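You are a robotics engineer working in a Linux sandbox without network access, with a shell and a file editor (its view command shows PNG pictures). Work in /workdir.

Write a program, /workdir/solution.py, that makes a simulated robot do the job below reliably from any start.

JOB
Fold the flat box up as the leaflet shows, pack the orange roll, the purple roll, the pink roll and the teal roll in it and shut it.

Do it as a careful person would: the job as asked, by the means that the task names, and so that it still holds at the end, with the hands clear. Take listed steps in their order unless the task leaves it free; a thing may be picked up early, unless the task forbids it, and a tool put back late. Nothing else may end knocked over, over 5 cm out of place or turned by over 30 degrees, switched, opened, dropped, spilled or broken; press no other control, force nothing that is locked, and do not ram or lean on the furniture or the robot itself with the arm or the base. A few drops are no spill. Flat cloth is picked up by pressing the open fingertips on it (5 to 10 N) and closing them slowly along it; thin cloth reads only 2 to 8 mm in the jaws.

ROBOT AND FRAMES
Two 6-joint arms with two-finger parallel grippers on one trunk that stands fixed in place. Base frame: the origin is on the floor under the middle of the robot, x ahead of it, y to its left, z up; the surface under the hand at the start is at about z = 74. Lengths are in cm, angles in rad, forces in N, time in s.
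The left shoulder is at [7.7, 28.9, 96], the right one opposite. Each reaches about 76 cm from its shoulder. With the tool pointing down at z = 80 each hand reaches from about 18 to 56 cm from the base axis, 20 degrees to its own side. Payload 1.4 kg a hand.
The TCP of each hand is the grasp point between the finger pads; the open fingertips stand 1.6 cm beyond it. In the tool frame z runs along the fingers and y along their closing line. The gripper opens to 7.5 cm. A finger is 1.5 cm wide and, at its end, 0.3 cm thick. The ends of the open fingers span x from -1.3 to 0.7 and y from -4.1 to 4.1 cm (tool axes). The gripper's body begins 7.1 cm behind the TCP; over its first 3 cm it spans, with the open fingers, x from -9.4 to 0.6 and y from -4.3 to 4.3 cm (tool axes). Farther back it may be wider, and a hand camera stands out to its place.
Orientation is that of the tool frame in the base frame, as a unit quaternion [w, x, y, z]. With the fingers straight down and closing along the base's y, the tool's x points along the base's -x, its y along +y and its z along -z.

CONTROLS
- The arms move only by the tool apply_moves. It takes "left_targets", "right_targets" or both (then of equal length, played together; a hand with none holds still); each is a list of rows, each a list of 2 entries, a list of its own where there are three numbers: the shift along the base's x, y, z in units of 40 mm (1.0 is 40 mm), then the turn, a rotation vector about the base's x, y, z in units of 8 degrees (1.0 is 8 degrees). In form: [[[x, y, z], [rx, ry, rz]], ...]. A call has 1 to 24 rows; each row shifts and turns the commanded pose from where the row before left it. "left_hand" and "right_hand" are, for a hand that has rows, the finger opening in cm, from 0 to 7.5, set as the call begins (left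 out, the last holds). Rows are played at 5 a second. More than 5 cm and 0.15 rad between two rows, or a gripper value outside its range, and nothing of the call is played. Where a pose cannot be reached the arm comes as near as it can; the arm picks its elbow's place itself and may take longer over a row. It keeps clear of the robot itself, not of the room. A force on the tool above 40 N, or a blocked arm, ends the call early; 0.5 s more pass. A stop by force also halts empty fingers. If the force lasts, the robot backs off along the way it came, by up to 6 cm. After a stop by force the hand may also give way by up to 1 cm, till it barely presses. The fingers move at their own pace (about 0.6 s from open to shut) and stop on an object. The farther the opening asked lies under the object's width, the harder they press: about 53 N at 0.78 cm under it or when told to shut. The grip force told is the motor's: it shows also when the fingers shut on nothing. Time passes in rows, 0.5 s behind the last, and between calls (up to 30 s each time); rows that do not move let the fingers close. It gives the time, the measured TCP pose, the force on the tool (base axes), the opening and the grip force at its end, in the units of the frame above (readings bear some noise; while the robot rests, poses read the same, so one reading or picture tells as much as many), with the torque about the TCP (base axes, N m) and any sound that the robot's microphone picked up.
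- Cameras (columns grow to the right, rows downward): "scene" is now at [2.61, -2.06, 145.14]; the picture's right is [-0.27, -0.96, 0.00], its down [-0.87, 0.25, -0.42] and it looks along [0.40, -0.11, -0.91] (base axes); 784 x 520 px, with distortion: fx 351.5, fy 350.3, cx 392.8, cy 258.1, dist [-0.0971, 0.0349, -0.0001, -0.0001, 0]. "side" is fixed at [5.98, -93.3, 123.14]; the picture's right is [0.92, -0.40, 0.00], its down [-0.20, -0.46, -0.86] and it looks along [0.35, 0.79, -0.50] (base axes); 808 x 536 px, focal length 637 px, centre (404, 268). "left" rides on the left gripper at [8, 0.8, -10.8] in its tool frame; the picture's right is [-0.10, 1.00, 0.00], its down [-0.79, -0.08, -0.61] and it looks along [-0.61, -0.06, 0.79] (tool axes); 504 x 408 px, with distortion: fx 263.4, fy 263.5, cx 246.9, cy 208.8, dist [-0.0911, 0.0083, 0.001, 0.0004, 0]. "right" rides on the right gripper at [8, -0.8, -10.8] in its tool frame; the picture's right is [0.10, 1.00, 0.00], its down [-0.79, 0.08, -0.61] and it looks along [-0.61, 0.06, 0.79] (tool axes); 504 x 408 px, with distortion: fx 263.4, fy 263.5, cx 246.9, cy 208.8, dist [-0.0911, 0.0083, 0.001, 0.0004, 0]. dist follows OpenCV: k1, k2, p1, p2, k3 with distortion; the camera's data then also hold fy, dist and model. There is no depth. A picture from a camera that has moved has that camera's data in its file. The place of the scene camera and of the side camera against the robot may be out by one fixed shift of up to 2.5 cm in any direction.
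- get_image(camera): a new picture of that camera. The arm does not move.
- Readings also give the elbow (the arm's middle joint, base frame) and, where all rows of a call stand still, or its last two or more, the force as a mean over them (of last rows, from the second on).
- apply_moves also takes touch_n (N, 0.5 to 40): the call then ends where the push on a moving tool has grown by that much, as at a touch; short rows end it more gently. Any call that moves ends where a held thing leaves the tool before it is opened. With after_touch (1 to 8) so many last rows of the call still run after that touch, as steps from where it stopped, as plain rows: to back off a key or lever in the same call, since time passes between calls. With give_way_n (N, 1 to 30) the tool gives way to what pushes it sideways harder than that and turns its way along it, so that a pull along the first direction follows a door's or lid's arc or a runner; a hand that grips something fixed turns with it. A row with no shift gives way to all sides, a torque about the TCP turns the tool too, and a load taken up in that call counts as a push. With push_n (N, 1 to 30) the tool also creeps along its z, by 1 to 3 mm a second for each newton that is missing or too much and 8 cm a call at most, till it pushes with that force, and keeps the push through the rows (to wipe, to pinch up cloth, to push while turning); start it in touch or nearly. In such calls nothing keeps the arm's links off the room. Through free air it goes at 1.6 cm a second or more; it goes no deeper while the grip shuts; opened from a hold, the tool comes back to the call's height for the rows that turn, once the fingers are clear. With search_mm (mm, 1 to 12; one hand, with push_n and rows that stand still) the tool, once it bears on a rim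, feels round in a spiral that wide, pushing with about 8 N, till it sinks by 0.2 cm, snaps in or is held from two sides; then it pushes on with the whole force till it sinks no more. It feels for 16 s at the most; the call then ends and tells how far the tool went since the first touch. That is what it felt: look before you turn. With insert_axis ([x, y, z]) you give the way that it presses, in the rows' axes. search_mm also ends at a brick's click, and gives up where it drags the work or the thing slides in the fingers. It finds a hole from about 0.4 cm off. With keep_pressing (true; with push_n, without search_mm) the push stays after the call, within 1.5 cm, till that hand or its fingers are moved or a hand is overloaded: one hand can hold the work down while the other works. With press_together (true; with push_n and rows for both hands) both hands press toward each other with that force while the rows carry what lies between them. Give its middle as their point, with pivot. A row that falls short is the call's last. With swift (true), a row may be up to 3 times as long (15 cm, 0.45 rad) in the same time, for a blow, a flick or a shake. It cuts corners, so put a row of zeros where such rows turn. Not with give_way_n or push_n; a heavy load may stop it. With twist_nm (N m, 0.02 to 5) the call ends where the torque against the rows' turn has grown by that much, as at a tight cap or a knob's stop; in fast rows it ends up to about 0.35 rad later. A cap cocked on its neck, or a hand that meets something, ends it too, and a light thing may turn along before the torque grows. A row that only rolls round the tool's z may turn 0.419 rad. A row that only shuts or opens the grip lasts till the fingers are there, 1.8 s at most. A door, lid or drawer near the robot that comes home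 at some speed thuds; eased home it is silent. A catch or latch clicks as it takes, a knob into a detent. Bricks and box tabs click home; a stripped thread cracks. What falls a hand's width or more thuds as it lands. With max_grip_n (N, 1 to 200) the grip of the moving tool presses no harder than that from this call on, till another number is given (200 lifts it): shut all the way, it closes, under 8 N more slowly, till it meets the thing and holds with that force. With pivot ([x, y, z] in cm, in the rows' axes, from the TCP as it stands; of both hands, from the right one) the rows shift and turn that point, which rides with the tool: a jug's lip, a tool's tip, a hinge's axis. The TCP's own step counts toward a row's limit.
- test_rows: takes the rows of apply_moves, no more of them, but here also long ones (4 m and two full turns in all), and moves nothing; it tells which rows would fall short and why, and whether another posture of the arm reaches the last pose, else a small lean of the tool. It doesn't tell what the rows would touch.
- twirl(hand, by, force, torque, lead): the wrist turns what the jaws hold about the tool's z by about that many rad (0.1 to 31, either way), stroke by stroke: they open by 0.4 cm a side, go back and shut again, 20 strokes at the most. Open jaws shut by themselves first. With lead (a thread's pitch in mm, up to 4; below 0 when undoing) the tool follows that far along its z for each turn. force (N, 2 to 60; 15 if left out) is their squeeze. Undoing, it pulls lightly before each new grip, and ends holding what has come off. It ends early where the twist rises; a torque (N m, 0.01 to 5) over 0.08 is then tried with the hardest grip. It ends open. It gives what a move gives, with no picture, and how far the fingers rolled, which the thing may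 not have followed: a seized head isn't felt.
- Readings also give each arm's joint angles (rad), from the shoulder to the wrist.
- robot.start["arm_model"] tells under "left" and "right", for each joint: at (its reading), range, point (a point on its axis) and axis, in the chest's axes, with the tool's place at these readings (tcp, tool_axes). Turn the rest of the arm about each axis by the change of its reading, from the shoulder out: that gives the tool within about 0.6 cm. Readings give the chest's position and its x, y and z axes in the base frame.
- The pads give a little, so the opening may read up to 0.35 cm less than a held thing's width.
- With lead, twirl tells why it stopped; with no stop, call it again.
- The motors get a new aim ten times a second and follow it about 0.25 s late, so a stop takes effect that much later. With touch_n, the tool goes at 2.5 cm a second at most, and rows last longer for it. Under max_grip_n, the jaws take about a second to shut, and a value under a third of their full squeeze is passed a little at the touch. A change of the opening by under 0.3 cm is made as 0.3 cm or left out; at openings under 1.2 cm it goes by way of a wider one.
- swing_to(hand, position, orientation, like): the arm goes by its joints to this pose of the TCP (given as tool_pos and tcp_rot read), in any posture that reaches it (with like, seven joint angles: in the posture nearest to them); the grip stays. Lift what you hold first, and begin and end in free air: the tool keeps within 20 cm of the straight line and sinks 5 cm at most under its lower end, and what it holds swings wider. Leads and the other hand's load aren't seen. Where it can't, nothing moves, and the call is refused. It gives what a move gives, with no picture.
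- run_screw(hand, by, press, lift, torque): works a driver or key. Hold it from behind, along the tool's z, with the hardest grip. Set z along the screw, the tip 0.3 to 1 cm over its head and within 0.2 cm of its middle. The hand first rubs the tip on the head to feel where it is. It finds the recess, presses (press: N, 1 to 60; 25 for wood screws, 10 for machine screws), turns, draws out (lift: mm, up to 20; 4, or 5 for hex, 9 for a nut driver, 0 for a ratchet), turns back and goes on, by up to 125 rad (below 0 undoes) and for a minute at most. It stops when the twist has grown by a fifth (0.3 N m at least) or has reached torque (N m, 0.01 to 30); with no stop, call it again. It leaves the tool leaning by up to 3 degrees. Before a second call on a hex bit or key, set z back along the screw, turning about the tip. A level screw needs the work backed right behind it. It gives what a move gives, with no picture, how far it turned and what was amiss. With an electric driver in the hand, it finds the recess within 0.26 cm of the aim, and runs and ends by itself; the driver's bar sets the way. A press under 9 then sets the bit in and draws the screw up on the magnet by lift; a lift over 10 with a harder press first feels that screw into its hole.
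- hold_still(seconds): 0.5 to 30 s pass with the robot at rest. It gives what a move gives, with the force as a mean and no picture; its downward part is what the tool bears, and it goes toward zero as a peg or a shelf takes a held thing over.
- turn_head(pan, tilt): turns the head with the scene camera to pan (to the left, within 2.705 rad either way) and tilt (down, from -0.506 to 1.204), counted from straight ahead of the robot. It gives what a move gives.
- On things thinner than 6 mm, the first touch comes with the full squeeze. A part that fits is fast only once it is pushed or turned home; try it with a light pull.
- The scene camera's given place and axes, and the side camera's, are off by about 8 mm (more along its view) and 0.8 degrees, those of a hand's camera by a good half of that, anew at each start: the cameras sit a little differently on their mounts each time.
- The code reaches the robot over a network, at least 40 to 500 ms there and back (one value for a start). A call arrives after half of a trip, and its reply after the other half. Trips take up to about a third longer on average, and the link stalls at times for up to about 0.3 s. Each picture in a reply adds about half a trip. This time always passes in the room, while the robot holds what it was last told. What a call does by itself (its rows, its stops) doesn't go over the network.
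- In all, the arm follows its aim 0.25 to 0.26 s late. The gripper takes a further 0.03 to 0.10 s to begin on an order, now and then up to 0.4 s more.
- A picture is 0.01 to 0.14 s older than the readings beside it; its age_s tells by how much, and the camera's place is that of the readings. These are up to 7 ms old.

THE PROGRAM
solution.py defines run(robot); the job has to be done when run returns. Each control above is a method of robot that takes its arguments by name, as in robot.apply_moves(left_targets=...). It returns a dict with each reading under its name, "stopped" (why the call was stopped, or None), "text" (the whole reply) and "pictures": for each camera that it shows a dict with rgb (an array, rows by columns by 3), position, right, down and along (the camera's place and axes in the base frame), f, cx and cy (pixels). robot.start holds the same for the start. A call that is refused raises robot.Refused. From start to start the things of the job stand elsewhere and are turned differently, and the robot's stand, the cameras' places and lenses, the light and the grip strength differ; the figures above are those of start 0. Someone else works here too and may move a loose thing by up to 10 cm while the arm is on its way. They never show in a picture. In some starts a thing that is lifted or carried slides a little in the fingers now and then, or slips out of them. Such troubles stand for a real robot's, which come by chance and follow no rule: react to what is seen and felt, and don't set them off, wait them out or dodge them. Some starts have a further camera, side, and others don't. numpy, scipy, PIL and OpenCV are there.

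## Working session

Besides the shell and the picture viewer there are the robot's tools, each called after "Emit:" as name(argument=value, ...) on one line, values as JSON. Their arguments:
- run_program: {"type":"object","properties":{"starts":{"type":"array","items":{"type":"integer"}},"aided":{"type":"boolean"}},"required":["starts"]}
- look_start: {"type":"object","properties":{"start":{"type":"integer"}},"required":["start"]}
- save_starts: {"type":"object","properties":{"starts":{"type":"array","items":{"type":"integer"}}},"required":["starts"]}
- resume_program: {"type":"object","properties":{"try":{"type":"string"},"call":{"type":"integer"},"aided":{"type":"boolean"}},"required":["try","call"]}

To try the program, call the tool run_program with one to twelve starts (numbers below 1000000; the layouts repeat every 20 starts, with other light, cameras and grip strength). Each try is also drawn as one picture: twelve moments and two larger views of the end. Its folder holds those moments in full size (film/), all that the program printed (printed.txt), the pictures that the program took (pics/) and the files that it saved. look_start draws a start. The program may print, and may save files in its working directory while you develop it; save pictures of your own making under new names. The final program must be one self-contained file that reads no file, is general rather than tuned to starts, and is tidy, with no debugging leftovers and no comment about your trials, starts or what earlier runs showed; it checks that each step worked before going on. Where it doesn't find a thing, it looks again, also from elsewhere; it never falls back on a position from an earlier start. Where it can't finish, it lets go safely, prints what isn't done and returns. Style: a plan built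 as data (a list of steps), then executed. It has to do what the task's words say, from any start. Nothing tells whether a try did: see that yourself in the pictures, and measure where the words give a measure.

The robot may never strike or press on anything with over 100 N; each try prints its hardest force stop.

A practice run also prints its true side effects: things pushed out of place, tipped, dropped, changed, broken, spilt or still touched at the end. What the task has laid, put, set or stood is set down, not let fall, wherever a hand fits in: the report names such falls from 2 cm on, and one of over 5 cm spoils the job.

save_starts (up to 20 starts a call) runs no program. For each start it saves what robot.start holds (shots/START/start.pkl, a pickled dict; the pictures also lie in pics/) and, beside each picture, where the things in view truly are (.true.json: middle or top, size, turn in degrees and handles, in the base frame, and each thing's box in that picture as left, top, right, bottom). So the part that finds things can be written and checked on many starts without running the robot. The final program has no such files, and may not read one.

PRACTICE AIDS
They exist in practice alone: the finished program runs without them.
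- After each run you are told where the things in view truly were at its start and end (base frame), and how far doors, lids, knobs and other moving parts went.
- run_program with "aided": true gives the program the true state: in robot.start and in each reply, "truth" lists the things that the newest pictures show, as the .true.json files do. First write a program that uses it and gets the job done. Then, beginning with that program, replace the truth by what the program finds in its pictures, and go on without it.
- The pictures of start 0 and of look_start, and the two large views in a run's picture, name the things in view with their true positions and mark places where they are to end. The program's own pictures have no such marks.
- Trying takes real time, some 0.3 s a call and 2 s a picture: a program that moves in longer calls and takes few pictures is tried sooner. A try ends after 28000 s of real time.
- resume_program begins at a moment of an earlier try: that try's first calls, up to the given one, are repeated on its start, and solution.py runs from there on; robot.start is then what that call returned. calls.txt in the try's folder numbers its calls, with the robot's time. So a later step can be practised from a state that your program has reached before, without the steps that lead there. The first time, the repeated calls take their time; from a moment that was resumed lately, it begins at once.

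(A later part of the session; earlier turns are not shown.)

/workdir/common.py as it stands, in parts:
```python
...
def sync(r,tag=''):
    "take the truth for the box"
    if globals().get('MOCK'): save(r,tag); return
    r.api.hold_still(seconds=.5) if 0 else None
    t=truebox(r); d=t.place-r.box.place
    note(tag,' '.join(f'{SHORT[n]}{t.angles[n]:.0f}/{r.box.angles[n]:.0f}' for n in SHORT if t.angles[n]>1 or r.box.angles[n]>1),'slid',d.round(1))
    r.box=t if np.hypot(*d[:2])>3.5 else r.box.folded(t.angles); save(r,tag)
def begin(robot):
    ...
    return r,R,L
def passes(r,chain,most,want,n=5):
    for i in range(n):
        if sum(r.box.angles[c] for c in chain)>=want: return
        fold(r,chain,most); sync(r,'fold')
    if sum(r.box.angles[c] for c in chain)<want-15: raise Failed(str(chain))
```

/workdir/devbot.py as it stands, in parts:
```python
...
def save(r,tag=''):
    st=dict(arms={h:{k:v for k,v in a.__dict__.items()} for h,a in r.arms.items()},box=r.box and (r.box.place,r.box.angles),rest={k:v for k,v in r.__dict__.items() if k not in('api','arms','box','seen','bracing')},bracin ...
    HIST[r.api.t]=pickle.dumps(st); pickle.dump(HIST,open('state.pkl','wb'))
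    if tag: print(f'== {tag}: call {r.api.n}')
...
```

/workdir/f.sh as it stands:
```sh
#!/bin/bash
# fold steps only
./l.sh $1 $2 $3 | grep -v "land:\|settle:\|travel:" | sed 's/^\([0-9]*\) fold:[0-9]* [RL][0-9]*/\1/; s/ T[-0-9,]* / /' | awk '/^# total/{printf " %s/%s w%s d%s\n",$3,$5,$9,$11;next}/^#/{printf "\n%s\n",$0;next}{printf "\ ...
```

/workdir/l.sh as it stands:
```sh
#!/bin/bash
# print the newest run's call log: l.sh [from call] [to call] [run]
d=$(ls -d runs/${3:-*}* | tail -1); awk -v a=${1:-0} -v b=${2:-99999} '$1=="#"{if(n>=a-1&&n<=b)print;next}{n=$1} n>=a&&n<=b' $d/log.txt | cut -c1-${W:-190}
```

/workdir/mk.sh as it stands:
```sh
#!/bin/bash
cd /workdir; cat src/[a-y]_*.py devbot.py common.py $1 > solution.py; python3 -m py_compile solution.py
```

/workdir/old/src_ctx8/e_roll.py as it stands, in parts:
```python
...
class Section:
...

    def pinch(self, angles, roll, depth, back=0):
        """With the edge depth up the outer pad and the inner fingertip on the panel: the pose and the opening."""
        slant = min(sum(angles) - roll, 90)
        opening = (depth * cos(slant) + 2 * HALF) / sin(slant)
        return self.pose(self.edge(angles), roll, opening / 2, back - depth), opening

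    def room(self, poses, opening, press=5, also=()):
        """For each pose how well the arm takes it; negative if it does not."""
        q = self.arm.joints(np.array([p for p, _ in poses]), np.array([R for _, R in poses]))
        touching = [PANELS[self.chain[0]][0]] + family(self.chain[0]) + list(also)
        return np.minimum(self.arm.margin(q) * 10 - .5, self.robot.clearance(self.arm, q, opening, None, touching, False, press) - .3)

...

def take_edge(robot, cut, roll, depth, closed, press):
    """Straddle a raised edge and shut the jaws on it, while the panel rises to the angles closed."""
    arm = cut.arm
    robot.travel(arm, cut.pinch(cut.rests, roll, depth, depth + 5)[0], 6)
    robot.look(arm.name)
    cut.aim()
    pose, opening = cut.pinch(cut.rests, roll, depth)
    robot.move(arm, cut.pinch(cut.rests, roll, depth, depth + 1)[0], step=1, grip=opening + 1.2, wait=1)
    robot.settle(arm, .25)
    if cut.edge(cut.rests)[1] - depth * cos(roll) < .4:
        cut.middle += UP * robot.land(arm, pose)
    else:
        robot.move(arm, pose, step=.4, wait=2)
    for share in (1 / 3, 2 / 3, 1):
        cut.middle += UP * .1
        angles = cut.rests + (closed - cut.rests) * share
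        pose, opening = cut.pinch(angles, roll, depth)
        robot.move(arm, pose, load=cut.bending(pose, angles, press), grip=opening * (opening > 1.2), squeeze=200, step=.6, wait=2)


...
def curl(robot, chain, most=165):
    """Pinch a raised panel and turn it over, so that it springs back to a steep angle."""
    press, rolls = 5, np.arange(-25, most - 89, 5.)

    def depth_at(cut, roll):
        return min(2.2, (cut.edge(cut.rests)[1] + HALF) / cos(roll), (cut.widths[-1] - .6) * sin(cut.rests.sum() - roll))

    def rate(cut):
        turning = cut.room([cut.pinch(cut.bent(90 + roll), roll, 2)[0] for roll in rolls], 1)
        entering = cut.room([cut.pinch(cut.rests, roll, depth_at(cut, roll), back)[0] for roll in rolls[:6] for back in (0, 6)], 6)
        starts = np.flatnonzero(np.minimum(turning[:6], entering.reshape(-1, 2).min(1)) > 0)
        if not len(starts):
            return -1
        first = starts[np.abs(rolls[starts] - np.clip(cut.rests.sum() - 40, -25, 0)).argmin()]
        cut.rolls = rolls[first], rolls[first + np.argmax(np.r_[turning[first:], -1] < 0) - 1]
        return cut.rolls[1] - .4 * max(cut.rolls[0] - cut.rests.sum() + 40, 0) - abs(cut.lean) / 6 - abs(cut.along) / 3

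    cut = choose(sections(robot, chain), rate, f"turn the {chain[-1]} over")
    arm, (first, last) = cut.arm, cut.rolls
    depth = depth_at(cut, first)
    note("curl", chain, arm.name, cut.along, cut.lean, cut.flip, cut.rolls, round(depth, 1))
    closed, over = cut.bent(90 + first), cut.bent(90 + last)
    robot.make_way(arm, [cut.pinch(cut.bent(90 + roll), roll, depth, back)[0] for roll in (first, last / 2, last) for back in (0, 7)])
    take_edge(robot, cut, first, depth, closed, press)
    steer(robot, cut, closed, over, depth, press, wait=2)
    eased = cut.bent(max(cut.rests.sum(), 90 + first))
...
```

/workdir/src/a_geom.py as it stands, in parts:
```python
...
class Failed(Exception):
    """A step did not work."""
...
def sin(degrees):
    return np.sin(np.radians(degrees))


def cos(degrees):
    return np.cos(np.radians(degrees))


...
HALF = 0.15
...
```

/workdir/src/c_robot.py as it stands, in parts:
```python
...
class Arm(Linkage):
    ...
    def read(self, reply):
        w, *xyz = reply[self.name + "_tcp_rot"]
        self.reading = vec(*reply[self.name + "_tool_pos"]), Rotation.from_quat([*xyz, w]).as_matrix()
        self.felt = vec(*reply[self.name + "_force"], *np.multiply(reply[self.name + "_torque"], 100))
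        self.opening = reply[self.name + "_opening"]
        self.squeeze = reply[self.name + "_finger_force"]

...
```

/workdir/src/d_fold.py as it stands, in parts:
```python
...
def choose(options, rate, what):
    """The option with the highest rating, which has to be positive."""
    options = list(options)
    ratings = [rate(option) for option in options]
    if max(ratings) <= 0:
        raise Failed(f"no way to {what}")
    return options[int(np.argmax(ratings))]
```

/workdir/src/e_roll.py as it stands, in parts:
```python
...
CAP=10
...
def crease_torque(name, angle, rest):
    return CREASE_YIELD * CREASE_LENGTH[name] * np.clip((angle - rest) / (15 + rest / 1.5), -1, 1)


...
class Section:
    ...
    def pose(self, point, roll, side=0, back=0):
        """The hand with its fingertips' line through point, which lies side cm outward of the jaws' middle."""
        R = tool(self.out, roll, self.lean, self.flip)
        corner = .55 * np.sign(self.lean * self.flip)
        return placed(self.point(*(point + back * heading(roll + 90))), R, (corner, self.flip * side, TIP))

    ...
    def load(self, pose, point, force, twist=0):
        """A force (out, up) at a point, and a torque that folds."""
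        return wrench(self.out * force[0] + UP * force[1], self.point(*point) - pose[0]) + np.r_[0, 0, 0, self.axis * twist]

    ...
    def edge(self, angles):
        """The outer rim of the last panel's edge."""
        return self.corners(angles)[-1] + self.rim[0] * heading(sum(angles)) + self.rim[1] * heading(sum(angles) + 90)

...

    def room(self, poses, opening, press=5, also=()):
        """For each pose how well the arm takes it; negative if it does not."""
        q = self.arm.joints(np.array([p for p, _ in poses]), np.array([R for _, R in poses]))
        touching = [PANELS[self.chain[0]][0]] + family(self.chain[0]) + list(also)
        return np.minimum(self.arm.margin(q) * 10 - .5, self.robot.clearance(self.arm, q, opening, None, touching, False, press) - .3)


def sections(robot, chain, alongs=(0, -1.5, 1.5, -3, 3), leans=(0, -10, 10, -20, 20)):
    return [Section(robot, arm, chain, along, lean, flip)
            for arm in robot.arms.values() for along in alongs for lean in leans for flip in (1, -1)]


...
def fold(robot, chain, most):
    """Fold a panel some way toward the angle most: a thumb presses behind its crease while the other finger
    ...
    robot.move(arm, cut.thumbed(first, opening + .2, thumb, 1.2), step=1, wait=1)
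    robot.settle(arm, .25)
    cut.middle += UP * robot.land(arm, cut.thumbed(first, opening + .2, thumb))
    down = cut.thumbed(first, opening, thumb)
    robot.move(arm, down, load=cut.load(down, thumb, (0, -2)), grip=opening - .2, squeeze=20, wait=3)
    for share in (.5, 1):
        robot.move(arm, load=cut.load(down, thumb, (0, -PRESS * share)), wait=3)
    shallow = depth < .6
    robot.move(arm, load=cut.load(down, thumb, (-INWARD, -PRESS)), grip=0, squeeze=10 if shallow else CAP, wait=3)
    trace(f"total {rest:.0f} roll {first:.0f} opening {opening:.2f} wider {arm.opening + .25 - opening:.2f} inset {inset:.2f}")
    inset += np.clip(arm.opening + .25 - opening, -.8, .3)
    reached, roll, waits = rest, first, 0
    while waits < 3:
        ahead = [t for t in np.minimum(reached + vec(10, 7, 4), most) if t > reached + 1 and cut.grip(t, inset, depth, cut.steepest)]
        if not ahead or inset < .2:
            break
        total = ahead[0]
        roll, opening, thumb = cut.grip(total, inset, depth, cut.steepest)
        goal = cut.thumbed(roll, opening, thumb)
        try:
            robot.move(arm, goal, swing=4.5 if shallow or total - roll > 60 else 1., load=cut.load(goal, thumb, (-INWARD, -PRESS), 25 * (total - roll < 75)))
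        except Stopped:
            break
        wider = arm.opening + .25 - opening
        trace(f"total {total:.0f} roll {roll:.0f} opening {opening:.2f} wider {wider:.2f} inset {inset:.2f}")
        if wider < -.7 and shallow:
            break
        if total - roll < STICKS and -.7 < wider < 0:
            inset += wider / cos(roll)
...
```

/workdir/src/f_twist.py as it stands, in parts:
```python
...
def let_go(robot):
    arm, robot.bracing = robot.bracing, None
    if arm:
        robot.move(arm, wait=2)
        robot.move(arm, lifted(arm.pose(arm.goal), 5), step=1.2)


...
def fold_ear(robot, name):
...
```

```bash
cd /workdir
python3 - <<'E'
s=open('src/e_roll.py').read()
o=open('old/src_ctx8/e_roll.py').read()
s=s.replace("swing=4.5 if shallow or total - roll > 60 else 1.","swing=4.5").replace("squeeze=10 if shallow else CAP","squeeze=10").replace("CAP=10\n","")
s=s.replace('''    def room(self''','''    def pinch(self, angles, roll, depth, back=0):
        """With the edge depth up the outer pad and the inner fingertip on the panel: the pose and the opening."""
        slant = min(sum(angles) - roll, 90)
        opening = (depth * cos(slant) + 2 * HALF) / sin(slant)
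        return self.pose(self.edge(angles), roll, opening / 2, back - depth), opening

    def bending(self, pose, angles, press):
        """The load that bends the creases while it keeps the first one on the table."""
        return self.load(pose, (0, 0), (0, -press), crease_torque(self.chain[0], angles[0], self.rests[0]))

    def room(self''')
s+="\n\n"+o[o.index("def take_edge"):]
s=s.replace("press, rolls = 5, np.arange(-25, most - 89, 5.)","press, rolls = 5 * len(chain), np.arange(-25, most - 89, 5.)")
s=s.replace('cut = choose(sections(robot, chain), rate, f"turn','cut = choose(sections(robot, chain, leans=range(-30, 31, 10)), rate, f"turn')
open('src/e_roll.py','w').write(s)
E
python3 - <<'E'
s=open('/workdir/common.py').read()
s=s[:s.index("def passes")]+'''def passes(r,chain,want,lift=14,n=6):
    for i in range(n):
        a=sum(r.box.angles[c] for c in chain)
        if a>=want: return
        if a<lift or a>72: fold(r,chain,168)
        else: curl(r,chain)
        sync(r,'pass')
    raise Failed(str(chain))
'''
open('/workdir/common.py','w').write(s)
E
cat > e28.py <<'E'
RESUME="059"
def run(robot):
    r,R,L=begin(robot)
    try:
        passes(r,['far side'],70)
        passes(r,['near side'],70)
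        for e in ('far back ear','far front ear','near front ear','near back ear'):
            fold_ear(r,e); sync(r,'ear')
        let_go(r); save(r,'ears')
        passes(r,['wall top','inner wall'],62)
    except Failed as e: print('FAILED',e)
E
./mk.sh e28.py && python3 mock.py 18 67 | grep -v "^=="
```

```text
curl ['far side'] right 0 0 1 (np.float64(-10.0), np.float64(65.0)) 1.9
fold ['near side'] right 0 0 1 38.0 rest 0 inset 2.8 depth 0.0
curl ['near side'] right 0 -30 1 (np.float64(-5.0), np.float64(50.0)) 2.1
twist far back ear right [ 10.5 -11.4   0. ] [-0.91  0.42  0.  ] 1 1.8333333333333333 [  0. 150.]
brace left [-6.  15.5  0.3] [ 0.  -0.3 -1. ]
twist far front ear right [10.5 11.4  0. ] [-1.  0.  0.] -1 3.5 [ 15. 150.]
brace left [-6.  15.5  0.3] [ 0.4 -0.6 -0.7]
twist near front ear right [-10.2  10.7   0. ] [0.97 0.26 0.  ] -1 1.5 [  0. 150.]
brace left [ 6.  15.5  0.3] [ 0.  -0.7 -0.7]
twist near back ear right [-10.2 -10.7   0. ] [ 1. -0.  0.] 1 0.0 [  0. 150.]
fold ['wall top', 'inner wall'] right -1.5 0 1 38.0 rest 0 inset 2.3 depth 0.0
curl ['wall top', 'inner wall'] right -1.5 -10 1 (np.float64(-15.0), np.float64(65.0)) 1.8
```

Emit:
resume_program(try="059_start18", call=67, aided=true)

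```text
start 18: the program ran to its end; ended at 614 s after 288 calls; force stops 0; side effects: none; picture: runs/062_start18/film.png
truly, at the start (base frame, cm): flat box middle [39.5, -10.4, 74.1], turned 173.0 degrees; orange roll middle [35.6, 22.7, 75.5], turned -141.0 degrees; flat box inside top [39.4, -10.5, 74.3], turned 173.0 degrees; purple roll middle [35.4, 14.1, 75.5], turned -106.0 degrees; pink roll middle [44.2, 22.6, 75.5], turned -71.0 degrees; teal roll middle [44.0, 14.0, 75.5], turned -36.0 degrees; flat box right side middle [29.4, -9.2, 74.1], turned to 0.0 degrees (shut 90.0, open 0.0); flat box right front ear middle [30.7, 1.5, 74.1], turned to 0.0 degrees (shut 90.0, open 0.0); label roll tray middle [39.8, 18.4, 74.6], turned -91.0 degrees; flat box right back ear middle [28.2, -19.7, 74.1], turned to 0.0 degrees (shut 90.0, open 0.0); flat box front wall middle [40.7, 0.2, 74.1], turned to -0.0 degrees (shut 90.0, open 0.0); flat box wall top middle [40.9, 2.5, 74.1], turned to 0.0 degrees (shut 90.0, open 0.0); flat box back wall middle [38.2, -20.9, 74.1], turned to -0.0 degrees (shut 90.0, open 0.0); flat box inner wall middle [41.2, 4.7, 74.1], turned to 0.0 degrees (shut 90.0, open 0.0); flat box right lid wing middle [27.9, -30.2, 74.1], turned to 0.0 degrees (shut 90.0, open 0.0); flat box left side middle [49.5, -11.5, 74.1], turned to 0.0 degrees (shut 90.0, open 0.0)
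truly, at the end (base frame, cm): flat box middle [37.6, -18.9, 74.2], turned 172.0 degrees; orange roll middle [35.6, 22.7, 75.5], turned -141.0 degrees; flat box inside top [37.6, -19.1, 74.3], turned 172.0 degrees; purple roll middle [35.4, 14.1, 75.5], turned -106.0 degrees; pink roll middle [44.2, 22.6, 75.5], turned -71.0 degrees; teal roll middle [44.0, 14.0, 75.5], turned -36.0 degrees; flat box inner wall middle [39.4, -5.3, 76.3], turned to 58.0 degrees (shut 90.0, open 0.0); flat box wall top middle [39.3, -6.1, 74.3], turned to 16.8 degrees (shut 90.0, open 0.0); flat box right front ear middle [32.3, -9.3, 76.8], turned to 78.2 degrees (shut 90.0, open 0.0); flat box front wall middle [39.0, -8.4, 74.2], turned to 0.9 degrees (shut 90.0, open 0.0); flat box left front ear middle [45.0, -11.1, 76.6], turned to 79.7 degrees (shut 90.0, open 0.0); flat box right side middle [28.9, -17.7, 76.0], turned to 71.1 degrees (shut 90.0, open 0.0); flat box left side middle [46.1, -20.1, 76.1], turned to 77.6 degrees (shut 90.0, open 0.0); label roll tray middle [39.8, 18.4, 74.6], turned -91.0 degrees; flat box right back ear middle [29.8, -26.6, 76.7], turned to 79.7 degrees (shut 90.0, open 0.0); flat box left back ear middle [42.8, -28.4, 76.5], turned to 79.6 degrees (shut 90.0, open 0.0)
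truly, parts that move: flat box right side turns from 90 (shut) to 0 (open) degrees: 0 at the start, 0 to 136 on the way, 71.1 at the end; flat box right front ear turns from 90 (shut) to 0 (open) degrees: 0 at the start, -1.6 to 144.8 on the way, 78.2 at the end; flat box right back ear turns from 90 (shut) to 0 (open) degrees: 0 at the start, -1.6 to 149.4 on the way, 79.7 at the end; flat box front wall turns from 90 (shut) to 0 (open) degrees: -0 at the start, -2.7 to 3.4 on the way, 0.9 at the end; flat box wall top turns from 90 (shut) to 0 (open) degrees: 0 at the start, 0 to 41 on the way, 16.8 at the end; flat box back wall turns from 90 (shut) to 0 (open) degrees: -0 at the start, -1.3 to 1.9 on the way, 1.4 at the end; flat box inner wall turns from 90 (shut) to 0 (open) degrees: 0 at the start, -0.9 to 131.7 on the way, 58 at the end; flat box right lid wing turns from 90 (shut) to 0 (open) degrees: 0 at the start, 0 to 0.2 on the way, 0.2 at the end
curl ['far side'] right 0 0 1 (np.float64(-10.0), np.float64(65.0)) 1.9
KEY 71 taken 
pass fs78/85 slid [-0.6 -0.6 -1.9]
== pass: call 93
fold ['near side'] right 0 0 1 38.0 rest 1 inset 2.8 depth 0.0
pass fs78/77 ns29/31 slid [-0.5 -1.2 -2.4]
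== pass: call 117
curl ['near side'] right 0 -30 1 (np.float64(-10.0), np.float64(50.0)) 2.0
pass fs77/77 ns71/76 slid [-1.  -1.5 -1.5]
== pass: call 133
twist far back ear right [ 10.5 -11.4   0. ] [-0.91  0.42  0.  ] 1 1.8333333333333333 [  0. 150.]
brace left [-6.  15.5  0.3] [ 0.  -0.3 -1. ]
ear fs78/75 ns71/71 fbe80/82 slid [-0.7 -1.  -1.5]
== ear: call 168
twist far front ear right [10.5 11.4  0. ] [-1.  0.  0.] -1 3.5 [ 15. 150.]
brace left [-6.  15.5  0.3] [ 0.4 -0.6 -0.7]
ear fs78/75 ns71/70 ffe80/82 fbe80/80 slid [-0.6 -1.  -0.9]
== ear: call 202
twist near front ear right [-10.2  10.7   0. ] [0.97 0.26 0.  ] -1 1.5 [  0. 150.]
brace left [ 6.  15.5  0.3] [-0.2 -0.6 -0.8]
ear fs78/77 ns71/69 ffe80/79 nfe79/82 fbe80/80 iw0/1 slid [-0.8 -0.7 -3.5]
== ear: call 241
twist near back ear right [-10.2 -10.7   0. ] [ 1. -0.  0.] 1 0.0 [  0. 150.]
ear fs78/78 ns71/69 ffe80/80 nfe79/79 fbe80/80 nbe80/82 slid [-0.5 -0.5 -2.9]
== ear: call 261
== ears: call 263
fold ['wall top', 'inner wall'] right -1.5 0 1 38.0 rest 1 inset 2.3 depth 0.0
pass fs78/76 ns71/69 ffe80/80 nfe79/79 fbe80/81 nbe80/80 wt6/1 iw-1/2 slid [-0.3 -1.3 -2.6]
== pass: call 285
fold ['wall top', 'inner wall'] right -1.5 0 1 38.0 rest 5 inset 2.3 depth 0.3
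pass fs78/76 ns71/70 ffe80/80 nfe78/79 fbe80/80 nbe80/80 wt10/8 iw-1/4 slid [-0.5 -3.2 -1.5]
== pass: call 309
fold ['wall top', 'inner wall'] right -1.5 0 1 38.0 rest 10 inset 2.3 depth 0.6
pass fs78/77 ns71/70 ffe80/80 nfe78/79 fbe80/80 nbe80/80 wt16/13 iw-1/7 slid [-0.4 -2.1 -2. ]
== pass: call 332
curl ['wall top', 'inner wall'] right 0 -30 1 (np.float64(-25.0), np.float64(65.0)) 1.3
pass fs78/79 ns71/70 ffe80/79 nfe78/80 fbe80/80 nbe80/80 wt17/44 iw58/34 bw1/0 slid [-0.5 -1.4 -2.1]
== pass: call 355
```

```bash
cd /workdir && ./f.sh 263 333; ./l.sh 333 355 | sed 's/ T[-0-9,]* / /' | cut -c1-110;  ./l.sh 76 93 | sed 's/ T[-0-9,]* / /' | cut -c1-110
```

```text
# fold ['wall top', 'inner wall'] right -1.5 0 1 38.0 rest 1 inset 2.3 depth 0.0
278 e0.4,0.8,0.5 r2,-1,0 F2,2,21 o6.4g12 d6/0.10/0.10 |  1/-3 w-0.08 d2.29
279 e0.5,0.7,0.4 r1,-2,0 F1,4,22 o6.3g10 d6/0.10/0.10 | wt6 iw5 11/4 w-0.01 d2.21
280 e0.5,0.7,0.3 r2,-1,0 F1,3,20 o6.0g6 d7/0.15/0.10 | wt10 iw10 21/10 w-0.28 d2.21
281 e0.4,0.9,0.3 r2,-2,-1 F2,4,21 o5.8g6 d8/0.21/0.10 | wt16 iw14 31/17 w-0.08 d1.93
282 e0.5,-0.1,-0.4 r0,-2,0 F2,2,18 o2.8g0 d8/0.24/0.11 | wt6 iw-1 B37.7,-15.2,-9.0 41/23 w-2.84 d1.85
# pass fs78/76 ns71/69 ffe80/80 nfe79/79 fbe80/81 nbe80/80 wt6/1 iw-1/2 slid [-0.3 -1.3 -2.6]
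# fold ['wall top', 'inner wall'] right -1.5 0 1 38.0 rest 5 inset 2.3 depth 0.3
301 e0.5,0.7,0.6 r2,-1,0 F1,6,21 o6.4g10 d6/0.10/0.11 |  5/-3 w-0.02 d2.29
302 e0.5,0.5,0.5 r1,-1,0 F1,3,22 o6.3g7 d6/0.10/0.10 | wt13 iw4 15/5 w-0.03 d2.27
303 e0.5,0.7,0.4 r2,-1,0 F0,3,19 o5.8g11 d7/0.17/0.10 | wt18 iw9 25/10 w-0.46 d2.24
304 e0.5,0.9,0.3 r2,-1,0 F0,3,18 o5.2g9 d8/0.23/0.11 | wt22 iw12 B37.7,-15.6,-9.0 35/18 w-0.43 d1.78
305 e0.3,1.2,0.3 r2,-2,0 F0,6,18 o4.8g7 d9/0.28/0.15 | wt30 iw14 45/26 w-0.25 d1.33
306 e0.3,1.0,0.1 r2,-2,0 F0,7,16 o3.9g10 d10/0.33/0.19 | wt33 iw12 B37.6,-16.7,-9.0 55/35 w-0.72 d1.05
# pass fs78/76 ns71/70 ffe80/80 nfe78/79 fbe80/80 nbe80/80 wt10/8 iw-1/4 slid [-0.5 -3.2 -1.5]
# fold ['wall top', 'inner wall'] right -1.5 0 1 38.0 rest 10 inset 2.3 depth 0.6
324 e0.4,0.5,0.5 r2,-1,0 F2,4,22 o6.2g14 |  10/-3 w-0.19 d2.34
325 e0.5,0.4,0.5 r1,-1,0 F2,3,22 o6.2g10 | wt18 iw2 20/5 w0.03 d2.15
326 e0.4,0.5,0.4 r2,-1,0 F1,3,21 o5.8g7 d7/0.15/0.10 | wt24 iw6 30/11 w-0.21 d2.15
327 e0.4,0.6,0.3 r2,-1,0 F1,4,21 o5.3g6 d7/0.20/0.10 | wt29 iw8 B37.5,-17.9,-8.0 40/17 w-0.41 d1.93
328 e0.2,0.9,0.2 r2,-1,0 F0,6,16 o4.6g8 d9/0.26/0.15 | wt34 iw11 B37.5,-18.2,-8.0 50/25 w-0.47 d1.51
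329 e0.3,1.1,0.3 r2,-2,0 F1,7,18 o4.3g8 d10/0.31/0.20 | wt41 iw13 60/35 w-0.17 d0.99
# pass fs78/77 ns71/70 ffe80/80 nfe78/79 fbe80/80 nbe80/80 wt16/13 iw-1/7 slid [-0.4 -2.1 -2. ]
# curl ['wall top', 'inner wall'] right 0 -30 1 (np.float64(-25.0), np.float64(65.0)) 1.3
# pass fs78/77 ns71/70 ffe80/80 nfe78/79 fbe80/80 nbe80/80 wt16/13 iw-1/7 slid [-0.4 -2.1 -2. ]
# curl ['wall top', 'inner wall'] right 0 -30 1 (np.float64(-25.0), np.float64(65.0)) 1.3
333 travel:727 R15 e-0.6,0.2,0.0 r0,1,0 F-3,-6,1 o5.9g0 | 
335 take_edge:1034 R6 e-0.3,0.4,-0.5 r1,0,0 F3,5,-2 o3.2g0 | 
336 settle:649 R2 e0.0,0.3,-0.1 r1,0,0 F1,5,-2 o3.2g0 | 
337 settle:649 R2 e-0.1,0.0,0.0 r1,0,-1 F2,5,-2 o3.2g0 | 
338 land:653 R5 e-0.1,0.3,0.4 r1,0,0 F1,5,-1 o3.2g0 | 
339 land:659 R2 e-0.2,0.1,0.5 r0,0,0 F-1,2,4 o3.2g0 | 
340 land:659 R2 e-0.2,0.1,0.7 r0,0,0 F-2,1,5 o3.2g0 | 
341 land:659 R2 e-0.3,0.0,0.9 r0,0,0 F-3,0,7 o3.2g0 | 
342 take_edge:1044 R6 e-0.2,0.2,-1.2 r1,1,-1 F-1,0,4 o1.4g8 | wt15 iw2 B37.6,-19.2,-8.0
343 take_edge:1044 R4 e0.0,0.5,-0.8 r2,0,-1 F3,4,5 o0.6g28 | wt28 iw10
344 take_edge:1044 R4 e0.1,0.3,-0.5 r1,0,-1 F2,3,7 o0.2g59 | wt37 iw24
345 steer:1053 R4 e-0.1,-0.3,-0.4 r0,0,-1 F3,2,7 o0.2g59 | wt39 iw42 B37.1,-19.4,-8.0
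346 steer:1053 R4 e-0.1,-0.5,-0.4 r-1,0,-1 F2,3,6 o0.2g59 | iw60
347 steer:1053 R4 e-0.2,-0.8,-0.5 r-2,0,-1 F1,0,8 o0.2g59 d7/0.22/0.13 | wt34 iw82
348 steer:1053 R4 e-0.3,-0.9,-0.7 r-2,-1,-1 F0,-1,10 o0.2g59 d7/0.25/0.17 | wt25 iw110
349 steer:1053 R6 e-0.1,-0.5,-0.9 r-2,0,-1 F-3,-2,10 o0.2g59 | wt21 iw132 B37.5,-19.0,-8.0
350 steer:1053 R4 e0.1,0.1,0.3 r1,0,-1 F0,-1,-2 o0.2g59 | fw3 wt25 iw105 bw2 B38.0,-18.5,-9.0
351 steer:1053 R4 e0.0,0.3,0.3 r1,0,0 F1,0,-3 o0.2g59 | wt24 iw88 B38.0,-18.3,-8.0
352 steer:1053 R4 e0.0,0.5,0.2 r2,0,0 F-2,-3,1 o0.2g59 | fw2 wt20 iw73 B38.0,-18.2,-7.0
353 steer:1053 R5 e-0.3,0.1,0.0 r1,0,0 F-2,-3,0 o0.2g59 | fw1 wt17 iw58 B37.6,-18.8,-8.0
354 curl:1084 R4 e-0.1,0.1,0.3 r0,0,0 F-2,-3,0 o3.0g0 | 
355 curl:1085 R5 e0.2,0.1,0.2 r1,0,-1 F0,0,-3 o4.0g0 | 
# pass fs78/79 ns71/70 ffe80/79 nfe78/80 fbe80/80 nbe80/80 wt17/44 iw58/34 bw1/0 slid [-0.5 -1.4 -2.1]
76 land:659 R2 e0.0,0.2,0.0 r0,0,0 F-1,-1,0 o4.4g0 | 
77 land:659 R2 e0.0,0.2,0.0 r0,0,0 F0,0,2 o4.4g0 | 
78 land:659 R2 e0.1,0.2,0.1 r0,0,0 F0,-1,4 o4.4g0 | 
79 land:659 R2 e0.1,0.2,0.3 r0,0,0 F1,-1,5 o4.4g0 | 
80 land:659 R2 e0.2,0.2,0.6 r0,0,0 F0,-1,7 o4.4g0 | 
81 take_edge:1044 R5 e0.3,0.3,-0.5 r0,0,0 F1,0,0 o1.8g4 | fs39
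82 take_edge:1044 R4 e0.1,0.4,-0.2 r1,0,0 F6,1,4 o0.3g18 | fs77 B38.7,-14.9,-7.0
83 take_edge:1044 R4 e0.7,0.3,-0.7 r1,-1,0 F5,1,3 o0.2g18 | fs79
84 steer:1053 R4 e-0.9,-0.1,-0.7 r0,2,0 F2,2,4 o0.2g18 | fs95 B37.1,-15.1,-8.0
85 steer:1053 R4 e-0.9,-0.2,-0.5 r0,2,0 F1,0,5 o0.2g18 | fs114
86 steer:1053 R4 e-0.6,-0.1,-0.3 r0,1,0 F-1,-2,8 o0.2g18 | fs134 B37.6,-15.1,-7.0
87 steer:1053 R6 e-0.1,0.1,0.7 r0,-1,0 F-2,-2,12 o0.5g59 | fs145 ffe-14 fbe-14
88 steer:1053 R4 e0.7,0.4,0.5 r0,-2,0 F0,-1,-1 o0.2g59 | fs136 ffe-6 fbe-6 B38.9,-14.7,-6.0
89 steer:1053 R4 e0.6,0.3,0.1 r0,-2,0 F0,-1,-1 o0.2g59 | fs119
90 steer:1053 R4 e0.7,0.2,0.0 r0,-2,0 F-2,0,0 o0.2g59 | fs102 B39.1,-14.8,-7.0
91 steer:1053 R5 e-0.1,0.0,-0.4 r0,0,0 F-4,-1,2 o0.2g59 | fs84 B38.4,-14.9,-7.0
92 curl:1084 R4 e-0.2,0.1,-0.3 r0,1,0 F-5,-1,0 o3.0g0 | fs78
93 curl:1085 R5 e0.4,0.3,-0.2 r0,-1,0 F0,0,-2 o4.0g0 | 
# pass fs78/85 slid [-0.6 -0.6 -1.9]
# fold ['near side'] right 0 0 1 38.0 rest 1 inset 2.8 depth 0.0
```

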